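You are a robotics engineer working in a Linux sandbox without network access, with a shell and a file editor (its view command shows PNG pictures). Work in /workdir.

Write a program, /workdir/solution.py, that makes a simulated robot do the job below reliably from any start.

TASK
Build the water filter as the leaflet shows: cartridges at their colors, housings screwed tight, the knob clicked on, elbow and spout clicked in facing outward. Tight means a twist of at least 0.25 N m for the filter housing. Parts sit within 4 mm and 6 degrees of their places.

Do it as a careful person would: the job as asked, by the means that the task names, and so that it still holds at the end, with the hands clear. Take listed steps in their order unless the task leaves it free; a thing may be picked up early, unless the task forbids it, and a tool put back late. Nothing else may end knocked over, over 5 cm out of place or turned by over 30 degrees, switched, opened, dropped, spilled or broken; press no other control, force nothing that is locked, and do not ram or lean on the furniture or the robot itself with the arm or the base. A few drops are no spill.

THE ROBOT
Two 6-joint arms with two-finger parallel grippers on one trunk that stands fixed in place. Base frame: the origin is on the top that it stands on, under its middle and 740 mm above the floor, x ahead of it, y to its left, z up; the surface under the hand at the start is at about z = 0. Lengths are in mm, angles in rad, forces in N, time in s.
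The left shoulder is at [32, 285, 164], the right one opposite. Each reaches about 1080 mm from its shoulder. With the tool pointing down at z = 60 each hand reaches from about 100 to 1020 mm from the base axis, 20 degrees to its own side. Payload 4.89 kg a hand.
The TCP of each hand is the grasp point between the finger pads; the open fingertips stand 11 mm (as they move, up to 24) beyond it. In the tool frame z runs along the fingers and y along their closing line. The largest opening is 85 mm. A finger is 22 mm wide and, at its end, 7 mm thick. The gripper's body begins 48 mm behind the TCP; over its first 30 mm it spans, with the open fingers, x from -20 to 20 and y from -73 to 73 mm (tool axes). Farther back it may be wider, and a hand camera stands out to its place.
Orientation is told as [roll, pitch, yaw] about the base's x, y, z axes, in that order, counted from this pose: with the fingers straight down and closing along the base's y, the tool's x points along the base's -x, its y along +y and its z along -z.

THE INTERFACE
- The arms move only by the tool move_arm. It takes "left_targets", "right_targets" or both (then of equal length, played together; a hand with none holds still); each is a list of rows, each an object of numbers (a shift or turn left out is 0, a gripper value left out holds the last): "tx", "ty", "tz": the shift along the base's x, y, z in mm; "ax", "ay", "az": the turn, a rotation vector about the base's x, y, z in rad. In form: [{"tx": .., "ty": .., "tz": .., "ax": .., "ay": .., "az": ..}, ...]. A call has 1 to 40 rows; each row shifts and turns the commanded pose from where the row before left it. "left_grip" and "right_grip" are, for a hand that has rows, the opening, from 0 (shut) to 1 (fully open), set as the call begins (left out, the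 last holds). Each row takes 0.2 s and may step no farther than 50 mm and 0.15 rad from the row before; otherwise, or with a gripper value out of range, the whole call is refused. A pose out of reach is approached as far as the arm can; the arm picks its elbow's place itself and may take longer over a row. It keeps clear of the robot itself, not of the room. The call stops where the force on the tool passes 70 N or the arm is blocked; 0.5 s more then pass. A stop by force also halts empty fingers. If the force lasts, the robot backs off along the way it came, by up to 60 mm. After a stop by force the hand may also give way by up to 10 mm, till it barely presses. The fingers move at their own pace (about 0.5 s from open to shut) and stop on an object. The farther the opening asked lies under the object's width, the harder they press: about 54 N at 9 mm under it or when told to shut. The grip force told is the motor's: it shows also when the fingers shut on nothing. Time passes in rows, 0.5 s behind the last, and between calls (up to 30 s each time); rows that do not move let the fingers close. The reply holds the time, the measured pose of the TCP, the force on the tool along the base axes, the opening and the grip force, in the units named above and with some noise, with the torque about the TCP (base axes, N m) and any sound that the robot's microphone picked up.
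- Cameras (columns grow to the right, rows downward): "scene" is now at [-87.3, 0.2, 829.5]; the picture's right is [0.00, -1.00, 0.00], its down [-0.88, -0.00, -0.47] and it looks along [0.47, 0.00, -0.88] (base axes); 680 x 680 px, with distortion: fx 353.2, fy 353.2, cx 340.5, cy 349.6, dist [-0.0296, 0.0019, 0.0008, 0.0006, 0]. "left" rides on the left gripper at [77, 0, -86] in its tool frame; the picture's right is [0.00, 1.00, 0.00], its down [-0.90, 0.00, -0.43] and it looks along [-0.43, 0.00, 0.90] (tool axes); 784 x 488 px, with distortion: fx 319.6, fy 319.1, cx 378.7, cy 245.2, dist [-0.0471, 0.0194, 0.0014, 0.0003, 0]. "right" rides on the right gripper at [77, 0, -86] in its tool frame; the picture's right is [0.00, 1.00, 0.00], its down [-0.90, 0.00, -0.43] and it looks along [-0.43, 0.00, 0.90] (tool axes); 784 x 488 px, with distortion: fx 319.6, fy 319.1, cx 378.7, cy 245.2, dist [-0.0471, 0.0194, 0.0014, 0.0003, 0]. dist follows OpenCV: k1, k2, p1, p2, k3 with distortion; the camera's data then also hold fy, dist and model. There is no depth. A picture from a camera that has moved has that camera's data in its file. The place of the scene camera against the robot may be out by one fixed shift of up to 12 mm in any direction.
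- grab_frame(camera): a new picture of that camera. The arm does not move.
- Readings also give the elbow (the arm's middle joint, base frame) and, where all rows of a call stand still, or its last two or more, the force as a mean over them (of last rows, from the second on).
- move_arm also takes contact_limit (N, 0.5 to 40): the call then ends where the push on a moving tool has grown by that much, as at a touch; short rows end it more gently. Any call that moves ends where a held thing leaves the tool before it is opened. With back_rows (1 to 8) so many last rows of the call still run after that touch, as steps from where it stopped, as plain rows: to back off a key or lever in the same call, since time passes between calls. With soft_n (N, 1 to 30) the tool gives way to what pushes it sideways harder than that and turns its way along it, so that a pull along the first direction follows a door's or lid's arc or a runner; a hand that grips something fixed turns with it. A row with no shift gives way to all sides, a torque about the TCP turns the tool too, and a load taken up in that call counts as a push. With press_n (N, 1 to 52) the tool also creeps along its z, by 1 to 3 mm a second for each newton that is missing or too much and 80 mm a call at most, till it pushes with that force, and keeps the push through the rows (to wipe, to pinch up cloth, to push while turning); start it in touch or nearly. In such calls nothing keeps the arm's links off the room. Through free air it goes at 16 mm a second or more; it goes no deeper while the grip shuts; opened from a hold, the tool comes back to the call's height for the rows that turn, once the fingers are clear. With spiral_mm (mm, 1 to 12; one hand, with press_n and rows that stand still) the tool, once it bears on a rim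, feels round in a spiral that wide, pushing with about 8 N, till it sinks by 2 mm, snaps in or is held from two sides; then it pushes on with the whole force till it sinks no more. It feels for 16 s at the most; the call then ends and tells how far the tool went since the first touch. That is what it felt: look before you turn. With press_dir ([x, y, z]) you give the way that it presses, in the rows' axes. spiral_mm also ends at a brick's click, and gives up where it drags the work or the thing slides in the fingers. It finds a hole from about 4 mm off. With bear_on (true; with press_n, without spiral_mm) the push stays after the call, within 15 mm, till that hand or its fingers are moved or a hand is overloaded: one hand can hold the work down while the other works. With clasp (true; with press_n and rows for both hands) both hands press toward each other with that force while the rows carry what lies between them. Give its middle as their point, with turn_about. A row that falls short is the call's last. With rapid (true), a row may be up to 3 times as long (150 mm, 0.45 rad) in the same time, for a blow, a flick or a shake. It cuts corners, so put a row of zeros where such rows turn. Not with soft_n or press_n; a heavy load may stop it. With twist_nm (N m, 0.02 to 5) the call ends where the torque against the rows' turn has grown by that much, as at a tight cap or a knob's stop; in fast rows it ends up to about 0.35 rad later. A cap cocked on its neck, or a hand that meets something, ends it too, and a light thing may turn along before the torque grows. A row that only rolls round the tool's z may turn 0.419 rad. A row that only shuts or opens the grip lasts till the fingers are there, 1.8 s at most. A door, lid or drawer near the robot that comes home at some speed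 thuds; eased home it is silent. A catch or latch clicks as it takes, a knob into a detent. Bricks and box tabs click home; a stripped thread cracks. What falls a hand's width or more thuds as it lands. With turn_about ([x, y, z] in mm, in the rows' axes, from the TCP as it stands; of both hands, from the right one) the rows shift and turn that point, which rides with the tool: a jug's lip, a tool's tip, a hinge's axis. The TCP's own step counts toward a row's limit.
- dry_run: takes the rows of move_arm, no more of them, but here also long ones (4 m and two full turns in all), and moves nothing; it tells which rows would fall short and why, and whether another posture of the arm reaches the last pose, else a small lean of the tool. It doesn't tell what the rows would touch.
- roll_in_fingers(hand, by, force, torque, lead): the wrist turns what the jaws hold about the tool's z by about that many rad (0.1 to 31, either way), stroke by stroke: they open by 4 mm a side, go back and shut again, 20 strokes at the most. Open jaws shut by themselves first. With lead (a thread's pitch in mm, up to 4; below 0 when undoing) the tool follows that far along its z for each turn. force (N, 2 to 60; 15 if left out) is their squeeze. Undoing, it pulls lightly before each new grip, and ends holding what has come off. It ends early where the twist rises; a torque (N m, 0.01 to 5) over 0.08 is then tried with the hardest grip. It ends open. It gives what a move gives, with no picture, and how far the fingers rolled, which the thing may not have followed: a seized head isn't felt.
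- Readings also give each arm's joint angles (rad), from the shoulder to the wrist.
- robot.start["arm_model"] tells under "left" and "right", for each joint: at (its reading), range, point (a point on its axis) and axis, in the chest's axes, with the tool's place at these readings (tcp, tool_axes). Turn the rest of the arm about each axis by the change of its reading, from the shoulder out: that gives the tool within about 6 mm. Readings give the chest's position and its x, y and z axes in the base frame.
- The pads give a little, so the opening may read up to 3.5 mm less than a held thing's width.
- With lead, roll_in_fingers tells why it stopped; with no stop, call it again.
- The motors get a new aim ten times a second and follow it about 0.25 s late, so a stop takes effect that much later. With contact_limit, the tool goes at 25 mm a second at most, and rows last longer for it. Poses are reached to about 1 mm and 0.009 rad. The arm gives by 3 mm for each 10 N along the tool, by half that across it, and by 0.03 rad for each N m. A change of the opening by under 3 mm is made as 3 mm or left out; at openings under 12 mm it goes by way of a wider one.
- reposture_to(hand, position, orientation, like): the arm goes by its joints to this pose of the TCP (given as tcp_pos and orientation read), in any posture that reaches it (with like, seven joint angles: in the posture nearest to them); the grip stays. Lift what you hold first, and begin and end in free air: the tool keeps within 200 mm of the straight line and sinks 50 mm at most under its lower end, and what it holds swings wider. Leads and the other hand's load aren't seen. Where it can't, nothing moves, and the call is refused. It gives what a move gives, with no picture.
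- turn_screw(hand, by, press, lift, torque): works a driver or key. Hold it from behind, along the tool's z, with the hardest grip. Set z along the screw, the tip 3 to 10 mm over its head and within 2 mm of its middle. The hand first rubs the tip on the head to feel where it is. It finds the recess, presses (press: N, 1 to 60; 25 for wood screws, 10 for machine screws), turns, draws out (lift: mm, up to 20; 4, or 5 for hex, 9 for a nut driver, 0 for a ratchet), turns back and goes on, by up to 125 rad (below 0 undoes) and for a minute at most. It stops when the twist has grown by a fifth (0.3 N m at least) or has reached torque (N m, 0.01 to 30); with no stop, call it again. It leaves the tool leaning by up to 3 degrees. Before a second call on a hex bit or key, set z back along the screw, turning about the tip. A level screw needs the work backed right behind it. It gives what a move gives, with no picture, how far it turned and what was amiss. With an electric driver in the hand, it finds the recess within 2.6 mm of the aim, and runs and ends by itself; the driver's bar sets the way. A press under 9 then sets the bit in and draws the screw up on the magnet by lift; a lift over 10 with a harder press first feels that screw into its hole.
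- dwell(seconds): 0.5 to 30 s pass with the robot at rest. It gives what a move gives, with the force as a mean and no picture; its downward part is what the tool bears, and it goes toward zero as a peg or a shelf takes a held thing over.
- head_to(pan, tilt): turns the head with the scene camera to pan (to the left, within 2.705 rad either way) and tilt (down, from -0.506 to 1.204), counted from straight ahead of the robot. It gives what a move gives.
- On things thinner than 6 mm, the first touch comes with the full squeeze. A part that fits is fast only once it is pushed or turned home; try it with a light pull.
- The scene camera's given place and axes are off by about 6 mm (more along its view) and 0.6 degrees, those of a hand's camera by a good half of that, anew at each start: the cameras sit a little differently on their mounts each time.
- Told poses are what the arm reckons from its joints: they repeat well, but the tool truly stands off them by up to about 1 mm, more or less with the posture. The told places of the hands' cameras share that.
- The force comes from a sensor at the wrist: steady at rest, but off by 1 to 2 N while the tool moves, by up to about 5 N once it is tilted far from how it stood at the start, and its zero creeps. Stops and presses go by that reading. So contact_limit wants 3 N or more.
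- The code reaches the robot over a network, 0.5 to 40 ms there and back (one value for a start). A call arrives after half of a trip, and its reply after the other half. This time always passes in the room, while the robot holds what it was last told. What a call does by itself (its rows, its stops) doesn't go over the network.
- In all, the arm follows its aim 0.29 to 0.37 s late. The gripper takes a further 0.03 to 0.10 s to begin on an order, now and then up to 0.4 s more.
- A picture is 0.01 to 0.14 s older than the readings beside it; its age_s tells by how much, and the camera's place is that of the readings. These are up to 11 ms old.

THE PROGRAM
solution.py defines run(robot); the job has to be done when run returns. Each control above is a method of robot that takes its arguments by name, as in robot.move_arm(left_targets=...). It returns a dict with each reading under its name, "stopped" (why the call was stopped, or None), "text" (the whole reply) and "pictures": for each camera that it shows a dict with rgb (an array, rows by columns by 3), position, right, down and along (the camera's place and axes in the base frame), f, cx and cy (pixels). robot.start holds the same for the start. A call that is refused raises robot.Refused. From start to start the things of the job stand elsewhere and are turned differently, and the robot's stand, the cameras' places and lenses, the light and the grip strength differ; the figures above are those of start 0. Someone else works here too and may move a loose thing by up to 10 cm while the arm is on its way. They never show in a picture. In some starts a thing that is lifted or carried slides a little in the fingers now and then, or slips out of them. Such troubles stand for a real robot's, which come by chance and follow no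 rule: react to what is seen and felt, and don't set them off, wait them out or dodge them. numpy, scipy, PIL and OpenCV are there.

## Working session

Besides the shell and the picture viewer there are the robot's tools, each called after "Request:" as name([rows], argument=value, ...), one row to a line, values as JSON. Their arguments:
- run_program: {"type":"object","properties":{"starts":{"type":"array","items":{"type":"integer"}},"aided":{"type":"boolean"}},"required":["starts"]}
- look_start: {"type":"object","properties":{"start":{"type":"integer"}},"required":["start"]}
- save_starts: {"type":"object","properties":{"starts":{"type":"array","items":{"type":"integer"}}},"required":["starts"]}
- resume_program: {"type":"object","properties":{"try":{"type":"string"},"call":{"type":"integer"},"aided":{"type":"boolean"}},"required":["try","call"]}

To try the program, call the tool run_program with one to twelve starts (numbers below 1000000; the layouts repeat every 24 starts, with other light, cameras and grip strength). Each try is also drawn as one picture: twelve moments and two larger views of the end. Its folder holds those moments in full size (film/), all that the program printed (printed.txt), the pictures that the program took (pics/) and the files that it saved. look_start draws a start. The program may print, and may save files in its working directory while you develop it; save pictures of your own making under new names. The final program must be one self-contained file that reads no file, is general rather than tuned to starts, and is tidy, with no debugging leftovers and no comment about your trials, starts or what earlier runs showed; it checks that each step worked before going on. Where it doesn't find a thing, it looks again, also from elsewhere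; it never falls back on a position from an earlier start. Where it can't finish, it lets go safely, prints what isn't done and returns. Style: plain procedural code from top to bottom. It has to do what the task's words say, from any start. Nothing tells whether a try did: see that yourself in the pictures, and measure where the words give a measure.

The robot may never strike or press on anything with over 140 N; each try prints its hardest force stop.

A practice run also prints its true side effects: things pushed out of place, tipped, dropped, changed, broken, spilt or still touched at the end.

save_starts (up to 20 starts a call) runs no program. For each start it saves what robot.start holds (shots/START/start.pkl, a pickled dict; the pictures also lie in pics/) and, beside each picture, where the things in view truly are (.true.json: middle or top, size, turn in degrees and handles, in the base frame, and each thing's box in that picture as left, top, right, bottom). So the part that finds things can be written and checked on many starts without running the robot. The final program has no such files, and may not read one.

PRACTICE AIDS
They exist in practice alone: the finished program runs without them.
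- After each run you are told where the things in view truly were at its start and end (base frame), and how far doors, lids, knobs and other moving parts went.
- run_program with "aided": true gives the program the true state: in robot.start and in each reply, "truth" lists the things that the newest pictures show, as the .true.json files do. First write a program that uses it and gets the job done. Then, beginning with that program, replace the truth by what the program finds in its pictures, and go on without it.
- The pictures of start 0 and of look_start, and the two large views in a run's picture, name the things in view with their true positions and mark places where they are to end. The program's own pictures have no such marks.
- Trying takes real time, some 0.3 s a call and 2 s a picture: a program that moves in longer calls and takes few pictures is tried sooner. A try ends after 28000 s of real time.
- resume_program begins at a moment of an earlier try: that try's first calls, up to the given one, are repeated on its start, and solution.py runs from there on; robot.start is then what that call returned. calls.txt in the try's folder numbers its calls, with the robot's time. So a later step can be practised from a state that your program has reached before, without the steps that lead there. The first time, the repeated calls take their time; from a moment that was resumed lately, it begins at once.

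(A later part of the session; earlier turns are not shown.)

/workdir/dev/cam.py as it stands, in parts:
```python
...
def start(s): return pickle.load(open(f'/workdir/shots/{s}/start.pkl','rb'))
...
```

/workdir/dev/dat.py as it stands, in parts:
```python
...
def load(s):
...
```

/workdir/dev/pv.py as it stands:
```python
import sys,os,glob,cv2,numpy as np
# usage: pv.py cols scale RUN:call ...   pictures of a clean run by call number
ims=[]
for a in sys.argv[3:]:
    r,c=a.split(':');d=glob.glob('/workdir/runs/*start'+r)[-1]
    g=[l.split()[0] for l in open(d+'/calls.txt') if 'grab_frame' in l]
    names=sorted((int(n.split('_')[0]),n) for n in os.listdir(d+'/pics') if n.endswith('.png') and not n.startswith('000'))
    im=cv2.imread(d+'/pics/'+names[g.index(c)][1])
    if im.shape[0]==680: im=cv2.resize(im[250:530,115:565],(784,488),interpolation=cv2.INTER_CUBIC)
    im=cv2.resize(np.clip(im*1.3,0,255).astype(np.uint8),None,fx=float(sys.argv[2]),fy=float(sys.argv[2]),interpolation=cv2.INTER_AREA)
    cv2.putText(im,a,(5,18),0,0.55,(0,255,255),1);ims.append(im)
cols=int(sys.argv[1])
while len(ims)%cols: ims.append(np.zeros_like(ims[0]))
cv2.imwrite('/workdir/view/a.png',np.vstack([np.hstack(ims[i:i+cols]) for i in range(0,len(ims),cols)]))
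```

Request:
run_program(starts=[516,517,518,519,520,521,522,523])

```text
start 516: the program ran to its end; ended at 1529 s after 641 calls; force stops 0; side effects: none; picture: runs/067_start516/film.png
truly, at the start (base frame, mm): water filter base middle [280.0, 139.0, 33.0], turned 35.0 degrees; seal ring middle [207.0, -160.0, 15.0], turned -127.0 degrees; white filter cartridge middle [191.0, 372.0, 45.0], turned -95.0 degrees; seal ring middle [156.0, -227.0, 15.0], turned -127.0 degrees; black filter cartridge middle [222.0, 507.0, 45.0], turned 170.0 degrees; seal ring middle [104.0, -294.0, 15.0], turned -127.0 degrees; green filter cartridge middle [297.0, 440.0, 45.0], turned -167.0 degrees; filter housing middle [319.0, 359.0, 28.0], turned -11.0 degrees; filter housing middle [371.0, 466.0, 57.0], turned -80.0 degrees; filter housing middle [435.0, 364.0, 28.0], turned 96.0 degrees; inlet elbow middle [642.0, -122.0, 9.0], turned -78.0 degrees; flow knob middle [442.0, -129.0, 11.0], turned 71.0 degrees; filter spout middle [454.0, -334.0, 10.0], turned 74.0 degrees; water filter leaflet middle [614.0, 134.0, 133.0], turned -81.0 degrees; spout holder middle [466.0, -248.0, 11.0], turned -104.0 degrees
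truly, at the end (base frame, mm): water filter base middle [278.0, 140.0, 33.0], turned 35.0 degrees; white filter cartridge middle [196.0, 82.0, 95.0], turned -68.0 degrees; black filter cartridge middle [270.0, 134.0, 95.0], turned -30.0 degrees; green filter cartridge middle [344.0, 186.0, 95.0], turned -19.0 degrees; filter housing middle [343.0, 187.0, 92.0], turned -60.0 degrees; filter housing middle [197.0, 82.0, 92.0], turned -155.0 degrees; filter housing middle [270.0, 135.0, 92.0], turned -122.0 degrees; inlet elbow middle [139.0, 41.0, 55.0], turned 36.0 degrees; flow knob middle [417.0, 207.0, 41.0], turned -45.0 degrees; filter spout middle [411.0, 264.0, 113.0], turned 34.0 degrees
Trouble: the fingers missed the knob.
The filter is built.

start 517: the program ran to its end; ended at 1467 s after 616 calls; force stops 0; side effects: none; picture: runs/067_start517/film.png
truly, at the start (base frame, mm): water filter base middle [246.0, -143.0, 33.0], turned 141.0 degrees; seal ring middle [259.0, -411.0, 15.0], turned -65.0 degrees; white filter cartridge middle [108.0, 88.0, 45.0], turned 120.0 degrees; seal ring middle [296.0, -487.0, 15.0], turned -65.0 degrees; black filter cartridge middle [189.0, 228.0, 45.0], turned 148.0 degrees; green filter cartridge middle [183.0, 320.0, 45.0], turned 58.0 degrees; filter housing middle [330.0, 198.0, 28.0], turned -61.0 degrees; filter housing middle [435.0, 277.0, 28.0], turned -95.0 degrees; filter housing middle [540.0, 236.0, 28.0], turned 75.0 degrees; inlet elbow middle [566.0, -394.0, 9.0], turned -78.0 degrees; flow knob middle [372.0, -333.0, 11.0], turned 94.0 degrees; filter spout middle [478.0, -435.0, 19.0], turned -163.0 degrees; spout holder middle [447.0, -445.0, 11.0], turned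 -90.0 degrees; water filter leaflet middle [579.0, -84.0, 133.0], turned -96.0 degrees; seal rest middle [296.0, -487.0, 6.0], turned -65.0 degrees
truly, at the end (base frame, mm): water filter base middle [247.0, -142.0, 33.0], turned 141.0 degrees; white filter cartridge middle [325.0, -205.0, 95.0], turned 92.0 degrees; seal ring middle [255.0, -147.0, 32.0], turned 117.0 degrees; black filter cartridge middle [255.0, -148.0, 95.0], turned -119.0 degrees; green filter cartridge middle [185.0, -92.0, 95.0], turned 130.0 degrees; filter housing middle [255.0, -148.0, 92.0], turned -14.0 degrees; filter housing middle [325.0, -205.0, 92.0], turned 31.0 degrees; filter housing middle [185.0, -91.0, 92.0], turned 46.0 degrees; flow knob middle [145.0, -26.0, 41.0], turned -83.0 degrees; filter spout middle [92.0, -47.0, 113.0], turned 142.0 degrees
Trouble: the right arm was stopped on a straight way.
The filter is built.

start 518: the program ran to its end; ended at 1344 s after 592 calls; force stops 0; side effects: none; picture: runs/067_start518/film.png
truly, at the start (base frame, mm): water filter base middle [332.0, 28.0, 33.0], turned 18.0 degrees; seal ring middle [349.0, -219.0, 15.0], turned -119.0 degrees; white filter cartridge middle [209.0, 194.0, 45.0], turned -127.0 degrees; seal ring middle [308.0, -293.0, 15.0], turned -119.0 degrees; black filter cartridge middle [370.0, 330.0, 45.0], turned -81.0 degrees; seal ring middle [268.0, -367.0, 15.0], turned -119.0 degrees; filter housing middle [463.0, 249.0, 28.0], turned 4.0 degrees; filter housing middle [365.0, 439.0, 57.0], turned -78.0 degrees; filter housing middle [498.0, 416.0, 28.0], turned -105.0 degrees; inlet elbow middle [535.0, -250.0, 9.0], turned 133.0 degrees; flow knob middle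 [487.0, -115.0, 11.0], turned -23.0 degrees; filter spout middle [487.0, -406.0, 10.0], turned -44.0 degrees; water filter leaflet middle [641.0, 40.0, 133.0], turned -90.0 degrees; spout holder middle [447.0, -295.0, 11.0], turned -90.0 degrees; seal rest middle [308.0, -293.0, 6.0], turned -119.0 degrees
truly, at the end (base frame, mm): water filter base middle [331.0, 28.0, 33.0], turned 18.0 degrees; white filter cartridge middle [236.0, -2.0, 95.0], turned 114.0 degrees; black filter cartridge middle [322.0, 25.0, 95.0], turned -51.0 degrees; green filter cartridge middle [408.0, 52.0, 95.0], turned -75.0 degrees; filter housing middle [407.0, 52.0, 92.0], turned 56.0 degrees; filter housing middle [236.0, -2.0, 92.0], turned 36.0 degrees; filter housing middle [322.0, 25.0, 92.0], turned -32.0 degrees; inlet elbow middle [168.0, -23.0, 55.0], turned 17.0 degrees; flow knob middle [484.0, 49.0, 41.0], turned -47.0 degrees; filter spout middle [496.0, 105.0, 113.0], turned 17.0 degrees
The filter is built.

start 519: the program ran to its end; ended at 1261 s after 547 calls; force stops 0; side effects: none; picture: runs/067_start519/film.png
truly, at the start (base frame, mm): water filter base middle [252.0, -40.0, 33.0], turned 17.0 degrees; seal ring middle [168.0, -266.0, 15.0], turned -53.0 degrees; white filter cartridge middle [301.0, 131.0, 45.0], turned -28.0 degrees; seal ring middle [218.0, -334.0, 15.0], turned -53.0 degrees; black filter cartridge middle [412.0, 349.0, 45.0], turned -156.0 degrees; seal ring middle [268.0, -402.0, 15.0], turned -53.0 degrees; green filter cartridge middle [155.0, 230.0, 45.0], turned -85.0 degrees; filter housing middle [435.0, 139.0, 28.0], turned 137.0 degrees; filter housing middle [285.0, 269.0, 28.0], turned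 -54.0 degrees; filter housing middle [447.0, 256.0, 28.0], turned 16.0 degrees; inlet elbow middle [387.0, -310.0, 9.0], turned 102.0 degrees; flow knob middle [387.0, -182.0, 11.0], turned -24.0 degrees; filter spout middle [416.0, -452.0, 10.0], turned -40.0 degrees; water filter leaflet middle [623.0, -128.0, 133.0], turned -93.0 degrees; spout holder middle [470.0, -449.0, 11.0], turned -106.0 degrees
truly, at the end (base frame, mm): water filter base middle [249.0, -38.0, 33.0], turned 17.0 degrees; white filter cartridge middle [154.0, -67.0, 95.0], turned 102.0 degrees; black filter cartridge middle [239.0, -40.0, 95.0], turned 38.0 degrees; seal ring middle [326.0, -15.0, 32.0], turned -126.0 degrees; green filter cartridge middle [325.0, -14.0, 95.0], turned -78.0 degrees; filter housing middle [326.0, -14.0, 92.0], turned 100.0 degrees; filter housing middle [240.0, -40.0, 92.0], turned -140.0 degrees; filter housing middle [154.0, -67.0, 92.0], turned -154.0 degrees; inlet elbow middle [86.0, -88.0, 55.0], turned 17.0 degrees; flow knob middle [402.0, -18.0, 41.0], turned -179.0 degrees; filter spout middle [415.0, 38.0, 113.0], turned 17.0 degrees
The filter is built.

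start 520: the program ran to its end; ended at 1480 s after 642 calls; force stops 0; side effects: none; picture: runs/067_start520/film.png
truly, at the start (base frame, mm): water filter base middle [176.0, -68.0, 33.0], turned 75.0 degrees; seal ring middle [261.0, -360.0, 15.0], turned -77.0 degrees; white filter cartridge middle [425.0, 211.0, 45.0], turned 116.0 degrees; seal ring middle [280.0, -442.0, 15.0], turned -77.0 degrees; black filter cartridge middle [265.0, 316.0, 45.0], turned 2.0 degrees; seal ring middle [299.0, -524.0, 15.0], turned -77.0 degrees; green filter cartridge middle [332.0, 285.0, 45.0], turned 176.0 degrees; filter housing middle [398.0, 83.0, 28.0], turned 24.0 degrees; filter housing middle [462.0, 352.0, 28.0], turned 109.0 degrees; filter housing middle [570.0, 224.0, 28.0], turned -77.0 degrees; inlet elbow middle [420.0, -253.0, 9.0], turned -172.0 degrees; flow knob middle [318.0, -282.0, 11.0], turned 82.0 degrees; filter spout middle [550.0, -441.0, 10.0], turned 82.0 degrees; water filter leaflet middle [610.0, -88.0, 133.0], turned -86.0 degrees; spout holder middle [526.0, -393.0, 11.0], turned -84.0 degrees; seal rest middle [280.0, -442.0, 6.0], turned -77.0 degrees
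truly, at the end (base frame, mm): water filter base middle [176.0, -67.0, 33.0], turned 74.0 degrees; white filter cartridge middle [149.0, -164.0, 95.0], turned -169.0 degrees; black filter cartridge middle [173.0, -77.0, 95.0], turned -163.0 degrees; green filter cartridge middle [197.0, 10.0, 95.0], turned -106.0 degrees; filter housing middle [173.0, -77.0, 92.0], turned 22.0 degrees; filter housing middle [197.0, 10.0, 92.0], turned 54.0 degrees; filter housing middle [149.0, -164.0, 92.0], turned 90.0 degrees; inlet elbow middle [129.0, -232.0, 55.0], turned 74.0 degrees; flow knob middle [242.0, 72.0, 41.0], turned 3.0 degrees; filter spout middle [200.0, 113.0, 113.0], turned 76.0 degrees
The filter is built.

start 521: the program ran to its end; ended at 1292 s after 604 calls; force stops 0; side effects: none; picture: runs/067_start521/film.png
truly, at the start (base frame, mm): water filter base middle [293.0, -4.0, 33.0], turned -7.0 degrees; seal ring middle [195.0, -196.0, 15.0], turned -82.0 degrees; white filter cartridge middle [149.0, 120.0, 45.0], turned 116.0 degrees; seal ring middle [207.0, -280.0, 15.0], turned -82.0 degrees; black filter cartridge middle [403.0, 467.0, 45.0], turned 73.0 degrees; seal ring middle [220.0, -363.0, 15.0], turned -82.0 degrees; green filter cartridge middle [243.0, 269.0, 45.0], turned -44.0 degrees; filter housing middle [361.0, 160.0, 28.0], turned 98.0 degrees; filter housing middle [351.0, 279.0, 57.0], turned -97.0 degrees; filter housing middle [507.0, 278.0, 28.0], turned 110.0 degrees; inlet elbow middle [416.0, -424.0, 9.0], turned 146.0 degrees; flow knob middle [294.0, -354.0, 11.0], turned -49.0 degrees; filter spout middle [427.0, -505.0, 10.0], turned -139.0 degrees; spout holder middle [447.0,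 -345.0, 11.0], turned -90.0 degrees; water filter leaflet middle [608.0, -67.0, 133.0], turned -87.0 degrees; seal rest middle [207.0, -280.0, 6.0], turned -82.0 degrees
truly, at the end (base frame, mm): water filter base middle [291.0, -1.0, 33.0], turned -7.0 degrees; seal ring middle [192.0, 13.0, 32.0], turned -129.0 degrees; white filter cartridge middle [191.0, 12.0, 95.0], turned -113.0 degrees; black filter cartridge middle [281.0, 0.0, 95.0], turned 30.0 degrees; seal ring middle [369.0, -12.0, 32.0], turned 12.0 degrees; green filter cartridge middle [370.0, -11.0, 95.0], turned 123.0 degrees; filter housing middle [370.0, -11.0, 92.0], turned 77.0 degrees; filter housing middle [192.0, 12.0, 92.0], turned 79.0 degrees; filter housing middle [281.0, 0.0, 92.0], turned 58.0 degrees; inlet elbow middle [121.0, 21.0, 55.0], turned -7.0 degrees; flow knob middle [438.0, -46.0, 41.0], turned -141.0 degrees; filter spout middle [472.0, -1.0, 113.0], turned -9.0 degrees
The filter is built.

start 522: the program ran to its end; ended at 1280 s after 574 calls; force stops 0; side effects: none; picture: runs/067_start522/film.png
truly, at the start (base frame, mm): water filter base middle [152.0, -38.0, 33.0], turned -92.0 degrees; seal ring middle [326.0, -237.0, 15.0], turned -98.0 degrees; white filter cartridge middle [260.0, 303.0, 45.0], turned 141.0 degrees; seal ring middle [314.0, -321.0, 15.0], turned -98.0 degrees; black filter cartridge middle [273.0, 471.0, 45.0], turned 110.0 degrees; seal ring middle [302.0, -404.0, 15.0], turned -98.0 degrees; green filter cartridge middle [177.0, 356.0, 45.0], turned 7.0 degrees; filter housing middle [315.0, 182.0, 28.0], turned -94.0 degrees; filter housing middle [379.0, 379.0, 28.0], turned -35.0 degrees;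 filter housing middle [426.0, 263.0, 57.0], turned -94.0 degrees; inlet elbow middle [438.0, -126.0, 9.0], turned -161.0 degrees; flow knob middle [353.0, -60.0, 11.0], turned 148.0 degrees; filter spout middle [487.0, -435.0, 89.0], turned -97.0 degrees; water filter leaflet middle [590.0, -45.0, 133.0], turned -90.0 degrees; spout holder middle [504.0, -380.0, 11.0], turned -117.0 degrees; seal rest middle [314.0, -321.0, 6.0], turned -98.0 degrees
truly, at the end (base frame, mm): water filter base middle [151.0, -37.0, 33.0], turned -91.0 degrees; seal ring middle [148.0, -117.0, 32.0], turned -29.0 degrees; white filter cartridge middle [154.0, 62.0, 95.0], turned -132.0 degrees; seal ring middle [151.0, -26.0, 32.0], turned -127.0 degrees; black filter cartridge middle [151.0, -27.0, 95.0], turned -158.0 degrees; seal ring middle [153.0, 64.0, 32.0], turned -116.0 degrees; green filter cartridge middle [149.0, -117.0, 95.0], turned 79.0 degrees; filter housing middle [149.0, -117.0, 92.0], turned 53.0 degrees; filter housing middle [151.0, -27.0, 92.0], turned -6.0 degrees; filter housing middle [153.0, 63.0, 92.0], turned 143.0 degrees; inlet elbow middle [155.0, 134.0, 55.0], turned -92.0 degrees; flow knob middle [121.0, -188.0, 41.0], turned 54.0 degrees; filter spout middle [169.0, -218.0, 113.0], turned -93.0 degrees
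The filter is built.

start 523: the program ran to its end; ended at 1341 s after 594 calls; force stops 0; side effects: none; picture: runs/067_start523/film.png
truly, at the start (base frame, mm): water filter base middle [307.0, 54.0, 33.0], turned 26.0 degrees; seal ring middle [84.0, -128.0, 15.0], turned -54.0 degrees; white filter cartridge middle [329.0, 319.0, 45.0], turned 71.0 degrees; seal ring middle [134.0, -196.0, 15.0], turned -54.0 degrees; black filter cartridge middle [271.0, 568.0, 45.0], turned -132.0 degrees; seal ring middle [184.0, -264.0, 15.0], turned -54.0 degrees; filter housing middle [248.0, 234.0, 28.0], turned 9.0 degrees; filter housing middle [424.0, 511.0, 28.0], turned 53.0 degrees; filter housing middle [447.0, 344.0, 28.0], turned 156.0 degrees; inlet elbow middle [590.0, -149.0, 9.0], turned -108.0 degrees; flow knob middle [434.0, -173.0, 11.0], turned 45.0 degrees; filter spout middle [444.0, -324.0, 10.0], turned 138.0 degrees; water filter leaflet middle [638.0, 130.0, 133.0], turned -92.0 degrees; spout holder middle [407.0, -275.0, 11.0], turned -89.0 degrees
truly, at the end (base frame, mm): water filter base middle [306.0, 55.0, 33.0], turned 25.0 degrees; white filter cartridge middle [216.0, 12.0, 95.0], turned 148.0 degrees; black filter cartridge middle [297.0, 50.0, 95.0], turned -42.0 degrees; green filter cartridge middle [378.0, 89.0, 95.0], turned 80.0 degrees; filter housing middle [215.0, 12.0, 92.0], turned -27.0 degrees; filter housing middle [297.0, 50.0, 92.0], turned 51.0 degrees; filter housing middle [378.0, 89.0, 92.0], turned 50.0 degrees; inlet elbow middle [151.0, -19.0, 55.0], turned 25.0 degrees; filter spout middle [458.0, 153.0, 113.0], turned 25.0 degrees
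The filter is built.
```

```bash
cd /workdir && md5sum solution.py final_c.py; for s in 517 523; do echo $s; grep grab runs/067_start$s/calls.txt | tail -22 | tr '\n' ';'; echo; ls runs/067_start$s/pics | grep png | sort -n | tail -22 | tr '\n' ' '; echo; done
```

```text
1b897d3ddccd7e70db385a361d738d88  solution.py
1b897d3ddccd7e70db385a361d738d88  final_c.py
517
461 1097.5 s grab_frame;470 1134.9 s grab_frame;483 1171.1 s grab_frame;495 1206.2 s grab_frame;506 1240.5 s grab_frame;515 1258.7 s grab_frame;522 1276.8 s grab_frame;536 1306.0 s grab_frame;537 1306.2 s grab_frame;544 1328.3 s grab_frame;549 1334.8 s grab_frame;553 1341.5 s grab_frame;563 1357.8 s grab_frame;570 1371.4 s grab_frame;574 1385.3 s grab_frame;575 1385.5 s grab_frame;583 1403.8 s grab_frame;585 1407.6 s grab_frame;592 1427.5 s grab_frame;604 1443.8 s grab_frame;607 1446.7 s grab_frame;615 1459.7 s grab_frame;
503_scene.png 512_left.png 526_left.png 538_left.png 550_left.png 559_left.png 566_left.png 581_right.png 582_scene.png 589_right.png 594_right.png 598_right.png 608_right.png 615_right.png 620_left.png 621_scene.png 629_left.png 631_left.png 638_left.png 650_left.png 653_left.png 662_left.png 
523
437 991.0 s grab_frame;440 995.3 s grab_frame;450 1034.5 s grab_frame;462 1070.5 s grab_frame;473 1105.4 s grab_frame;484 1140.2 s grab_frame;494 1157.7 s grab_frame;502 1174.0 s grab_frame;514 1200.1 s grab_frame;515 1200.3 s grab_frame;522 1213.8 s grab_frame;527 1220.1 s grab_frame;537 1236.1 s grab_frame;546 1253.2 s grab_frame;549 1259.5 s grab_frame;550 1259.7 s grab_frame;556 1277.0 s grab_frame;561 1284.1 s grab_frame;571 1302.7 s grab_frame;580 1314.6 s grab_frame;583 1317.6 s grab_frame;593 1334.7 s grab_frame;
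480_scene.png 483_left.png 493_left.png 506_left.png 517_left.png 529_left.png 539_left.png 548_left.png 560_right.png 561_scene.png 568_right.png 573_right.png 583_right.png 592_right.png 595_right.png 596_scene.png 602_right.png 607_right.png 617_right.png 626_right.png 629_right.png 640_right.png 
```

View /workdir/runs/067_start517/film.png

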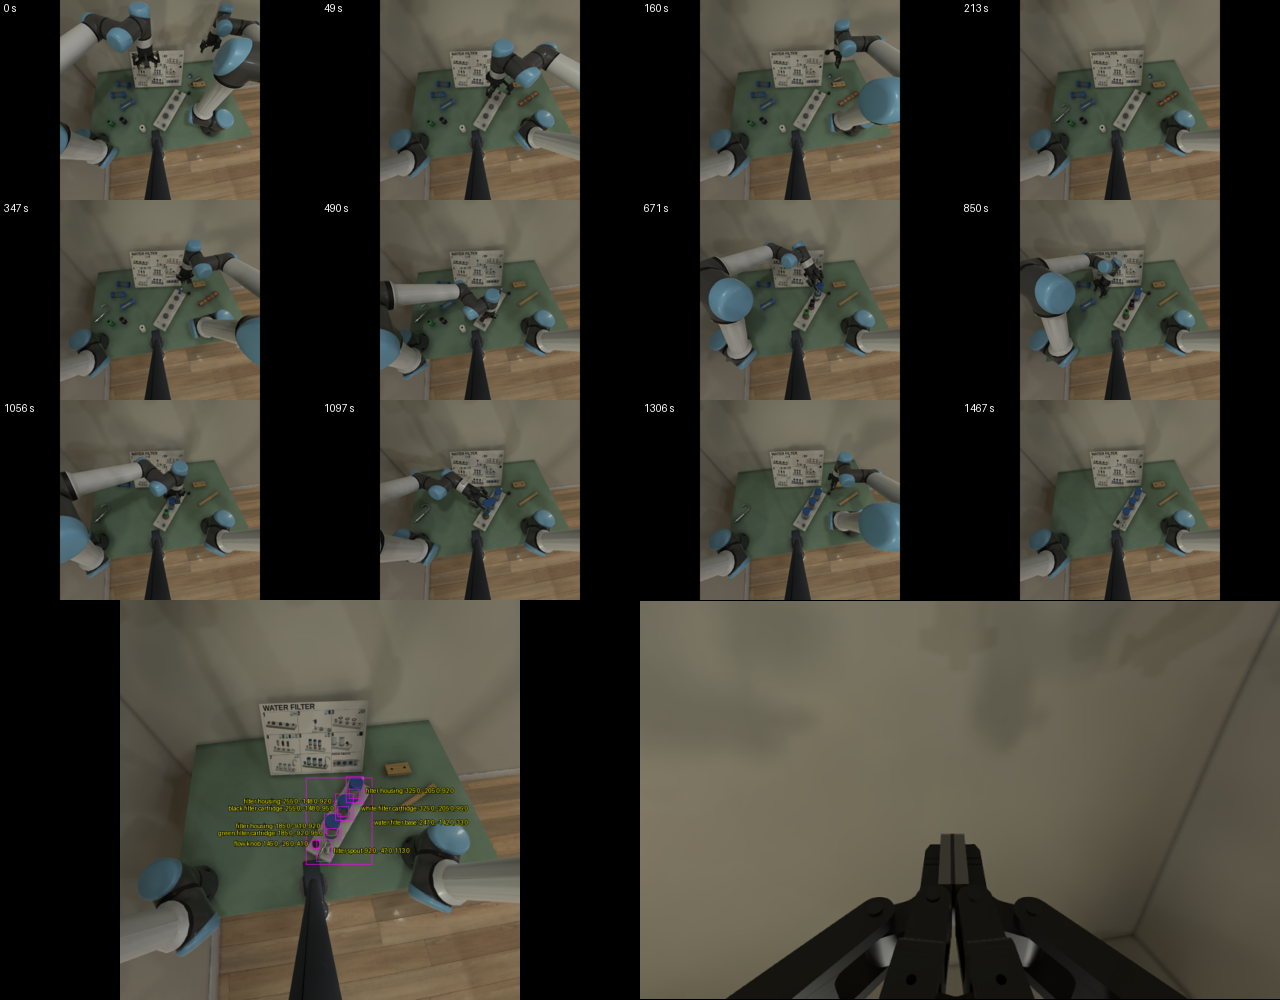

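View /workdir/runs/067_start523/film.png

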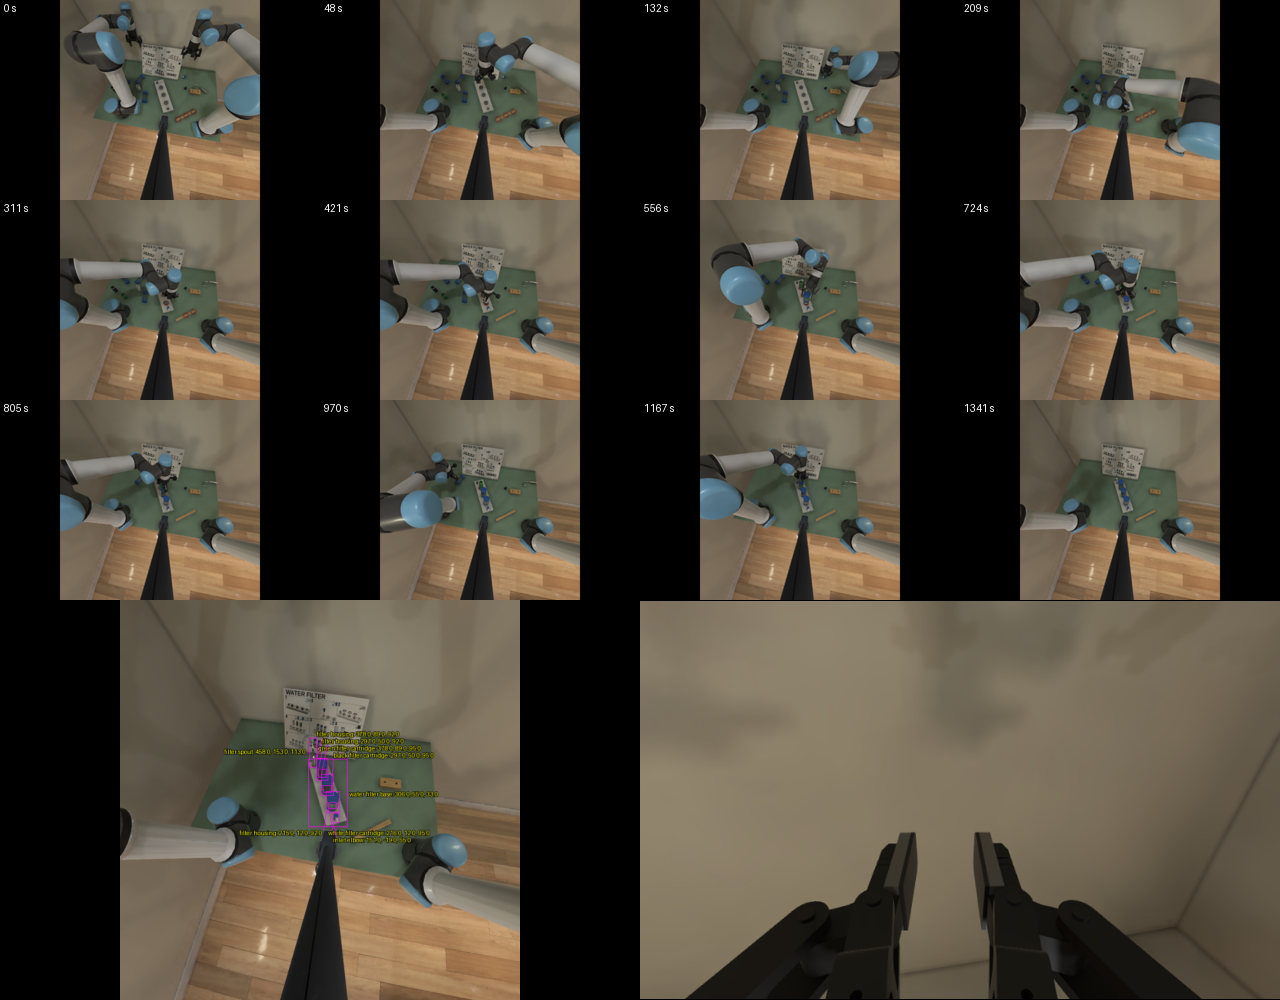

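```bash
cd /workdir && awk '$2>=90 && $2<=216' runs/067_start517/calls.txt | tr '\n' ';'; echo; python3 dev/pv.py 3 0.6 517:470 517:536 517:544 523:546 523:561 523:593
```

```text
34 111.5 s move_arm;35 116.6 s move_arm;36 116.6 s grab_frame;37 121.0 s move_arm;38 121.0 s grab_frame;39 128.8 s move_arm;40 128.8 s grab_frame;41 160.0 s move_arm;42 167.1 s move_arm;43 167.1 s grab_frame;44 167.2 s grab_frame;45 169.9 s move_arm;46 172.7 s move_arm;47 173.7 s move_arm;48 175.7 s move_arm;49 187.5 s move_arm;50 190.4 s move_arm;51 190.4 s grab_frame;52 190.6 s grab_frame;53 190.8 s grab_frame;54 195.2 s move_arm;55 199.4 s move_arm;56 200.4 s move_arm;57 201.2 s move_arm;58 202.3 s move_arm;59 203.5 s move_arm;60 204.7 s move_arm;61 206.0 s move_arm;62 213.1 s move_arm;63 213.1 s grab_frame;
```

View /workdir/view/a.png

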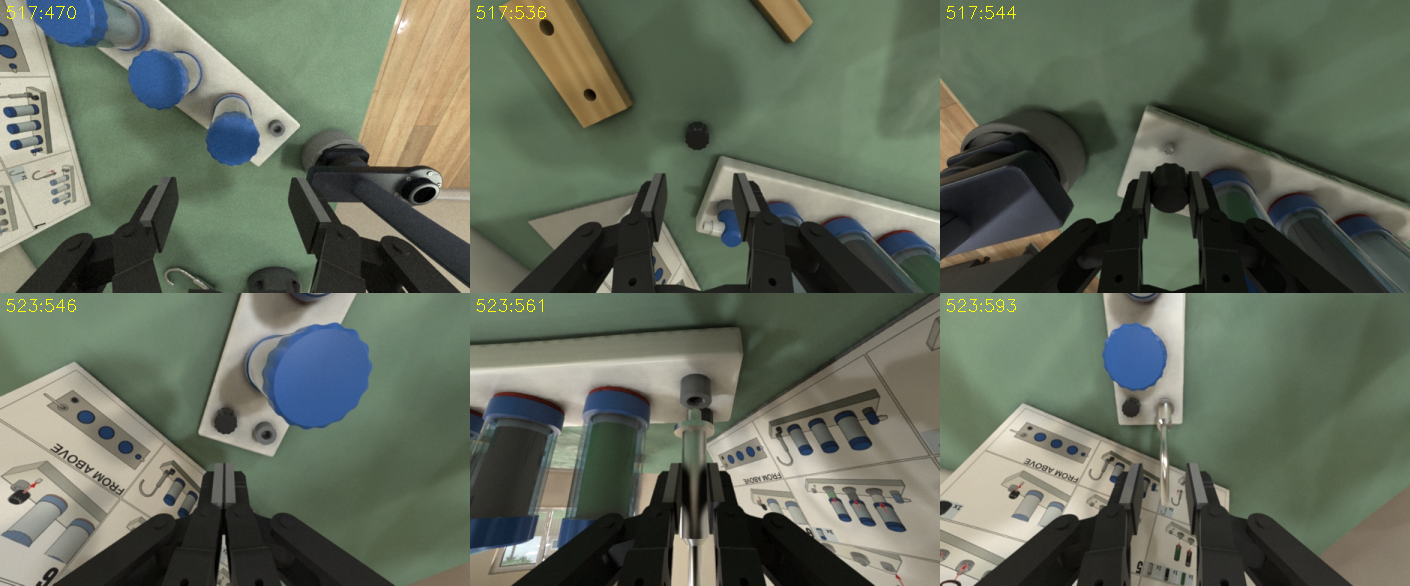

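```bash
cd /workdir && cat > solution.py <<'E'
def run(robot):
    r = robot.start
    print(r.get("stopped"), r.get("right_force"), r.get("right_tcp_pos"), r.get("right_gripper_width"))
    for t in r.get("truth") or []:
        if any(w in t["name"] for w in ("elbow", "knob", "base", "ring")):
            print({k: v for k, v in t.items() if k != "box"})
E
```

```text
(no output)
```

Request:
resume_program(try="067_start517", call=57)

```text
start 517: the program ran to its end; ended at 201 s after 0 calls; force stops 0; side effects: none; picture: runs/068_start517/film.png
truly, at the start (base frame, mm): water filter base middle [246.0, -143.0, 33.0], turned 141.0 degrees; seal ring middle [259.0, -411.0, 15.0], turned -65.0 degrees; white filter cartridge middle [108.0, 88.0, 45.0], turned 120.0 degrees; seal ring middle [296.0, -487.0, 15.0], turned -65.0 degrees; black filter cartridge middle [189.0, 228.0, 45.0], turned 148.0 degrees; green filter cartridge middle [183.0, 320.0, 45.0], turned 58.0 degrees; filter housing middle [330.0, 198.0, 28.0], turned -61.0 degrees; filter housing middle [435.0, 277.0, 28.0], turned -95.0 degrees; filter housing middle [540.0, 236.0, 28.0], turned 75.0 degrees; inlet elbow middle [566.0, -394.0, 9.0], turned -78.0 degrees; flow knob middle [372.0, -333.0, 11.0], turned 94.0 degrees; filter spout middle [478.0, -435.0, 19.0], turned -163.0 degrees; spout holder middle [447.0, -445.0, 11.0], turned -90.0 degrees; water filter leaflet middle [579.0, -84.0, 133.0], turned -96.0 degrees; seal rest middle [296.0, -487.0, 6.0], turned -65.0 degrees
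truly, at the end (base frame, mm): water filter base middle [246.0, -143.0, 33.0], turned 141.0 degrees; seal ring middle [259.0, -411.0, 15.0], turned -65.0 degrees; white filter cartridge middle [108.0, 88.0, 45.0], turned 120.0 degrees; seal ring middle [296.0, -487.0, 15.0], turned -65.0 degrees; black filter cartridge middle [189.0, 228.0, 45.0], turned 148.0 degrees; seal ring middle [332.0, -563.0, 15.0], turned -65.0 degrees; green filter cartridge middle [183.0, 320.0, 45.0], turned 58.0 degrees; filter housing middle [330.0, 198.0, 28.0], turned -61.0 degrees; filter housing middle [435.0, 277.0, 28.0], turned -95.0 degrees; filter housing middle [540.0, 236.0, 28.0], turned 75.0 degrees; inlet elbow middle [566.0, -394.0, 9.0], turned -78.0 degrees; flow knob middle [372.0, -333.0, 11.0], turned 94.0 degrees; filter spout middle [300.0, 419.0, 10.0], turned 45.0 degrees
None [-0.9, 0.2, 1.1] [268.3, 418.8, 31.1] 34.4
```

Request:
resume_program(try="067_start517", call=536, aided=true)

```text
start 517: the program ran to its end; ended at 1306 s after 0 calls; force stops 0; side effects: none; picture: runs/069_start517/film.png
truly, at the start (base frame, mm): water filter base middle [246.0, -143.0, 33.0], turned 141.0 degrees; seal ring middle [259.0, -411.0, 15.0], turned -65.0 degrees; white filter cartridge middle [108.0, 88.0, 45.0], turned 120.0 degrees; seal ring middle [296.0, -487.0, 15.0], turned -65.0 degrees; black filter cartridge middle [189.0, 228.0, 45.0], turned 148.0 degrees; green filter cartridge middle [183.0, 320.0, 45.0], turned 58.0 degrees; filter housing middle [330.0, 198.0, 28.0], turned -61.0 degrees; filter housing middle [435.0, 277.0, 28.0], turned -95.0 degrees; filter housing middle [540.0, 236.0, 28.0], turned 75.0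 degrees; inlet elbow middle [566.0, -394.0, 9.0], turned -78.0 degrees; flow knob middle [372.0, -333.0, 11.0], turned 94.0 degrees; filter spout middle [478.0, -435.0, 19.0], turned -163.0 degrees; spout holder middle [447.0, -445.0, 11.0], turned -90.0 degrees; water filter leaflet middle [579.0, -84.0, 133.0], turned -96.0 degrees; seal rest middle [296.0, -487.0, 6.0], turned -65.0 degrees
truly, at the end (base frame, mm): water filter base middle [247.0, -142.0, 33.0], turned 141.0 degrees; seal ring middle [184.0, -92.0, 32.0], turned 40.0 degrees; white filter cartridge middle [325.0, -205.0, 95.0], turned 92.0 degrees; seal ring middle [255.0, -147.0, 32.0], turned 117.0 degrees; black filter cartridge middle [255.0, -148.0, 95.0], turned -119.0 degrees; seal ring middle [325.0, -204.0, 32.0], turned -103.0 degrees; green filter cartridge middle [185.0, -92.0, 95.0], turned 130.0 degrees; filter housing middle [255.0, -148.0, 92.0], turned -14.0 degrees; filter housing middle [325.0, -205.0, 92.0], turned 31.0 degrees; filter housing middle [185.0, -91.0, 92.0], turned 46.0 degrees; inlet elbow middle [380.0, -249.0, 55.0], turned 141.0 degrees; flow knob middle [372.0, -333.0, 11.0], turned 94.0 degrees; filter spout middle [300.0, 419.0, 10.0], turned 45.0 degrees; spout holder middle [447.0, -445.0, 11.0], turned -90.0 degrees; seal rest middle [296.0, -487.0, 6.0], turned -65.0 degrees; water filter leaflet middle [579.0, -84.0, 133.0], turned -96.0 degrees
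None [-0.7, -1.0, 0.4] [371.4, -331.9, 117.6] 45.2
{'name': 'water filter base', 'centre': [247.0, -142.0, 33.0], 'size': [370.0, 104.0, 65.0], 'yaw': 141.0, 'tilt': 0, 'foot_top_z': [0.0, 65.0]}
{'name': 'seal ring', 'centre': [184.0, -92.0, 32.0], 'size': [54.0, 54.0, 5.0], 'yaw': 40.0, 'tilt': 0, 'foot_top_z': [30.0, 35.0]}
{'name': 'seal ring', 'centre': [255.0, -147.0, 32.0], 'size': [54.0, 54.0, 5.0], 'yaw': 117.0, 'tilt': 0, 'foot_top_z': [30.0, 35.0]}
{'name': 'seal ring', 'centre': [325.0, -204.0, 32.0], 'size': [54.0, 54.0, 5.0], 'yaw': -103.0, 'tilt': 0, 'foot_top_z': [30.0, 35.0]}
{'name': 'inlet elbow', 'centre': [380.0, -249.0, 55.0], 'size': [40.0, 22.0, 45.0], 'yaw': 141.0, 'tilt': 0, 'foot_top_z': [32.0, 77.0]}
{'name': 'flow knob', 'centre': [372.0, -333.0, 11.0], 'size': [27.0, 27.0, 22.0], 'yaw': 94.0, 'tilt': 0, 'foot_top_z': [0.0, 22.0]}
```

Request:
resume_program(try="067_start523", call=593, aided=true)

```text
start 523: the program ran to its end; ended at 1335 s after 0 calls; force stops 0; side effects: none; picture: runs/070_start523/film.png
truly, at the start (base frame, mm): water filter base middle [307.0, 54.0, 33.0], turned 26.0 degrees; seal ring middle [84.0, -128.0, 15.0], turned -54.0 degrees; white filter cartridge middle [329.0, 319.0, 45.0], turned 71.0 degrees; seal ring middle [134.0, -196.0, 15.0], turned -54.0 degrees; black filter cartridge middle [271.0, 568.0, 45.0], turned -132.0 degrees; seal ring middle [184.0, -264.0, 15.0], turned -54.0 degrees; filter housing middle [248.0, 234.0, 28.0], turned 9.0 degrees; filter housing middle [424.0, 511.0, 28.0], turned 53.0 degrees; filter housing middle [447.0, 344.0, 28.0], turned 156.0 degrees; inlet elbow middle [590.0, -149.0, 9.0], turned -108.0 degrees; flow knob middle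 [434.0, -173.0, 11.0], turned 45.0 degrees; filter spout middle [444.0, -324.0, 10.0], turned 138.0 degrees; water filter leaflet middle [638.0, 130.0, 133.0], turned -92.0 degrees; spout holder middle [407.0, -275.0, 11.0], turned -89.0 degrees
truly, at the end (base frame, mm): water filter base middle [306.0, 55.0, 33.0], turned 25.0 degrees; white filter cartridge middle [216.0, 12.0, 95.0], turned 148.0 degrees; seal ring middle [297.0, 51.0, 32.0], turned 70.0 degrees; black filter cartridge middle [297.0, 50.0, 95.0], turned -42.0 degrees; green filter cartridge middle [378.0, 89.0, 95.0], turned 80.0 degrees; filter housing middle [215.0, 12.0, 92.0], turned -27.0 degrees; filter housing middle [297.0, 50.0, 92.0], turned 51.0 degrees; filter housing middle [378.0, 89.0, 92.0], turned 50.0 degrees; inlet elbow middle [151.0, -19.0, 55.0], turned 25.0 degrees; flow knob middle [454.0, 96.0, 41.0], turned -74.0 degrees; filter spout middle [458.0, 153.0, 113.0], turned 25.0 degrees; water filter leaflet middle [638.0, 130.0, 133.0], turned -92.0 degrees
None [0.3, -0.3, 0.5] [428.6, 139.7, 240.3] 27.6
{'name': 'water filter base', 'centre': [306.0, 55.0, 33.0], 'size': [370.0, 104.0, 65.0], 'yaw': 25.0, 'tilt': 0, 'foot_top_z': [0.0, 65.0]}
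{'name': 'seal ring', 'centre': [216.0, 11.0, 32.0], 'size': [54.0, 54.0, 5.0], 'yaw': -95.0, 'tilt': 0, 'foot_top_z': [30.0, 35.0]}
{'name': 'seal ring', 'centre': [297.0, 51.0, 32.0], 'size': [54.0, 54.0, 5.0], 'yaw': 70.0, 'tilt': 0, 'foot_top_z': [30.0, 35.0]}
{'name': 'seal ring', 'centre': [378.0, 89.0, 32.0], 'size': [54.0, 54.0, 5.0], 'yaw': -176.0, 'tilt': 0, 'foot_top_z': [30.0, 35.0]}
{'name': 'inlet elbow', 'centre': [151.0, -19.0, 55.0], 'size': [40.0, 22.0, 45.0], 'yaw': 25.0, 'tilt': 0, 'foot_top_z': [32.0, 77.0]}
{'name': 'flow knob', 'centre': [454.0, 96.0, 41.0], 'size': [27.0, 27.0, 22.0], 'yaw': -74.0, 'tilt': 0, 'foot_top_z': [30.0, 52.0]}
```

```bash
cd /workdir && cp final_c.py solution.py && md5sum solution.py
```

```text
1b897d3ddccd7e70db385a361d738d88  solution.py
```

```bash
cd /workdir && cat > solution.py <<'E'
def run(robot):
    print(robot.start["text"])
    print(robot.dry_run(right_targets=[dict(tz=20)] * 4)["text"])
E
```

```text
(no output)
```

Request:
resume_program(try="067_start517", call=57)

```text
start 517: the program ran to its end; ended at 201 s after 1 calls; force stops 0; side effects: none; picture: runs/071_start517/film.png
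truly, at the start (base frame, mm): water filter base middle [246.0, -143.0, 33.0], turned 141.0 degrees; seal ring middle [259.0, -411.0, 15.0], turned -65.0 degrees; white filter cartridge middle [108.0, 88.0, 45.0], turned 120.0 degrees; seal ring middle [296.0, -487.0, 15.0], turned -65.0 degrees; black filter cartridge middle [189.0, 228.0, 45.0], turned 148.0 degrees; green filter cartridge middle [183.0, 320.0, 45.0], turned 58.0 degrees; filter housing middle [330.0, 198.0, 28.0], turned -61.0 degrees; filter housing middle [435.0, 277.0, 28.0], turned -95.0 degrees; filter housing middle [540.0, 236.0, 28.0], turned 75.0 degrees; inlet elbow middle [566.0, -394.0, 9.0], turned -78.0 degrees; flow knob middle [372.0, -333.0, 11.0], turned 94.0 degrees; filter spout middle [478.0, -435.0, 19.0], turned -163.0 degrees; spout holder middle [447.0, -445.0, 11.0], turned -90.0 degrees; water filter leaflet middle [579.0, -84.0, 133.0], turned -96.0 degrees; seal rest middle [296.0, -487.0, 6.0], turned -65.0 degrees
truly, at the end (base frame, mm): water filter base middle [246.0, -143.0, 33.0], turned 141.0 degrees; seal ring middle [259.0, -411.0, 15.0], turned -65.0 degrees; white filter cartridge middle [108.0, 88.0, 45.0], turned 120.0 degrees; seal ring middle [296.0, -487.0, 15.0], turned -65.0 degrees; black filter cartridge middle [189.0, 228.0, 45.0], turned 148.0 degrees; seal ring middle [332.0, -563.0, 15.0], turned -65.0 degrees; green filter cartridge middle [183.0, 320.0, 45.0], turned 58.0 degrees; filter housing middle [330.0, 198.0, 28.0], turned -61.0 degrees; filter housing middle [435.0, 277.0, 28.0], turned -95.0 degrees; filter housing middle [540.0, 236.0, 28.0], turned 75.0 degrees; inlet elbow middle [566.0, -394.0, 9.0], turned -78.0 degrees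; flow knob middle [372.0, -333.0, 11.0], turned 94.0 degrees; filter spout middle [300.0, 419.0, 10.0], turned 45.0 degrees
t: 201.2
left_tcp_pos: [274.5, 169.0, 959.6]
left_orientation: [0.696, -1.552, -0.873]
left_force: [4.2, -2.0, 2.4]
left_torque: [0.19, 0.28, 0.09]
left_gripper_width: 85.2
left_finger_force: 0.1
left_joint angles: [0.993, -0.253, 0.0, 0.998, 2.295, 2.389, 0.003]
left_elbow: [-3.9, 505.0, 576.0]
right_tcp_pos: [268.3, 418.8, 31.1]
right_orientation: [-0.29, 0.091, -0.787]
right_force: [-0.9, 0.2, 1.1]
right_torque: [0.0, -0.16, 0.06]
right_gripper_width: 34.4
right_finger_force: 0.0
right_joint angles: [1.122, 1.396, 0.0, 0.049, 1.197, 1.393, 1.874]
right_elbow: [234.9, -39.8, 238.0]
right hand out of reach, approached as far as the arm can: row 1 (row 1: joint 3 at its end (1 is at the shoulder); short by 19.0 mm and 0.0 rad)
right joints allow a turn about the tool's z of: [1.047, -4.887]
chest position: [-0.0, 0.1, 164.0]
chest axes: [[1.0, 0.0, 0.0], [0.0, 1.0, 0.0], [0.0, 0.0, 1.0]]
head pan, tilt: [-0.141, 1.11]
right hand would fall short: row 2, 4 (row 2: joint 3 at its end (1 is at the shoulder); short by 20.0 mm and 0.0 rad; no clear posture reaches the last pose from here; it does with the tool turned by [0.506, 0.0, -0.14] rad about the base axes)
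```

```bash
cd /workdir && cp final_c.py solution.py && md5sum solution.py
```

```text
1b897d3ddccd7e70db385a361d738d88  solution.py
```

```bash
cd /workdir && cat > dev/rings16.py <<'E'
import glob, json, cv2, numpy as np
ends = {508:(317,-20,46),509:(231,169,-15),510:(252,-202,-15),511:(312,-70,4),512:(274,-28,-141),513:(305,7,-27),514:(251,69,-122),515:(299,99,-67),
        516:(278,140,35),517:(247,-142,141),518:(331,28,18),519:(249,-38,17),520:(176,-67,74),521:(291,-1,-7),522:(151,-37,-91),523:(306,55,25)}
tiles = []
for s, (x, y, a) in ends.items():
    d = glob.glob('runs/06[67]_start%d' % s)[0]; a = np.radians(a); best = None
    for f in glob.glob(d + '/pics/*_scene.png'):
        j = f[:-4] + '.json'
        try: c = json.load(open(j))
        except FileNotFoundError: continue
        im = cv2.imread(f).astype(float)
        red = cv2.dilate(((im[..., 2] > 1.7 * im[..., 1]) & (im[..., 2] > 1.7 * im[..., 0]) & (im[..., 2] > 40)).astype(np.uint8), np.ones((9, 9)))
        R = np.array([c['right'], c['down'], c['along']]); t = np.linspace(0, 6.28, 40)
        def px(p):
            q = (p - c['position']) @ R.T
            return np.clip((q[:, :2] / q[:, 2:] * c['f'] + (c['cx'], c['cy'])).round().astype(int), 0, 679)
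        sh = []
        for b in -100, -10, 80:
            u = px(np.c_[x + b * np.cos(a) + 25 * np.cos(t), y + b * np.sin(a) + 25 * np.sin(t), 0 * t + 34])
            sh.append(red[u[:, 1], u[:, 0]].mean())
        if best is None or min(sh) + .1 * sum(sh) > best[0]: best = (min(sh) + .1 * sum(sh), im, px(np.array([[x, y, 34.]]))[0])
    _, im, (u, v) = best
    tile = cv2.resize(np.clip(im[v - 75:v + 75, u - 75:u + 75] * 1.4, 0, 255).astype(np.uint8), (330, 330), interpolation=cv2.INTER_CUBIC)
    cv2.putText(tile, str(s), (5, 20), 0, 0.7, (0, 255, 255), 2); tiles.append(tile)
cv2.imwrite('view/rings16.png', np.vstack([np.hstack(tiles[i:i + 4]) for i in range(0, 16, 4)]))
E
python3 dev/rings16.py
```

```text
(no output)
```

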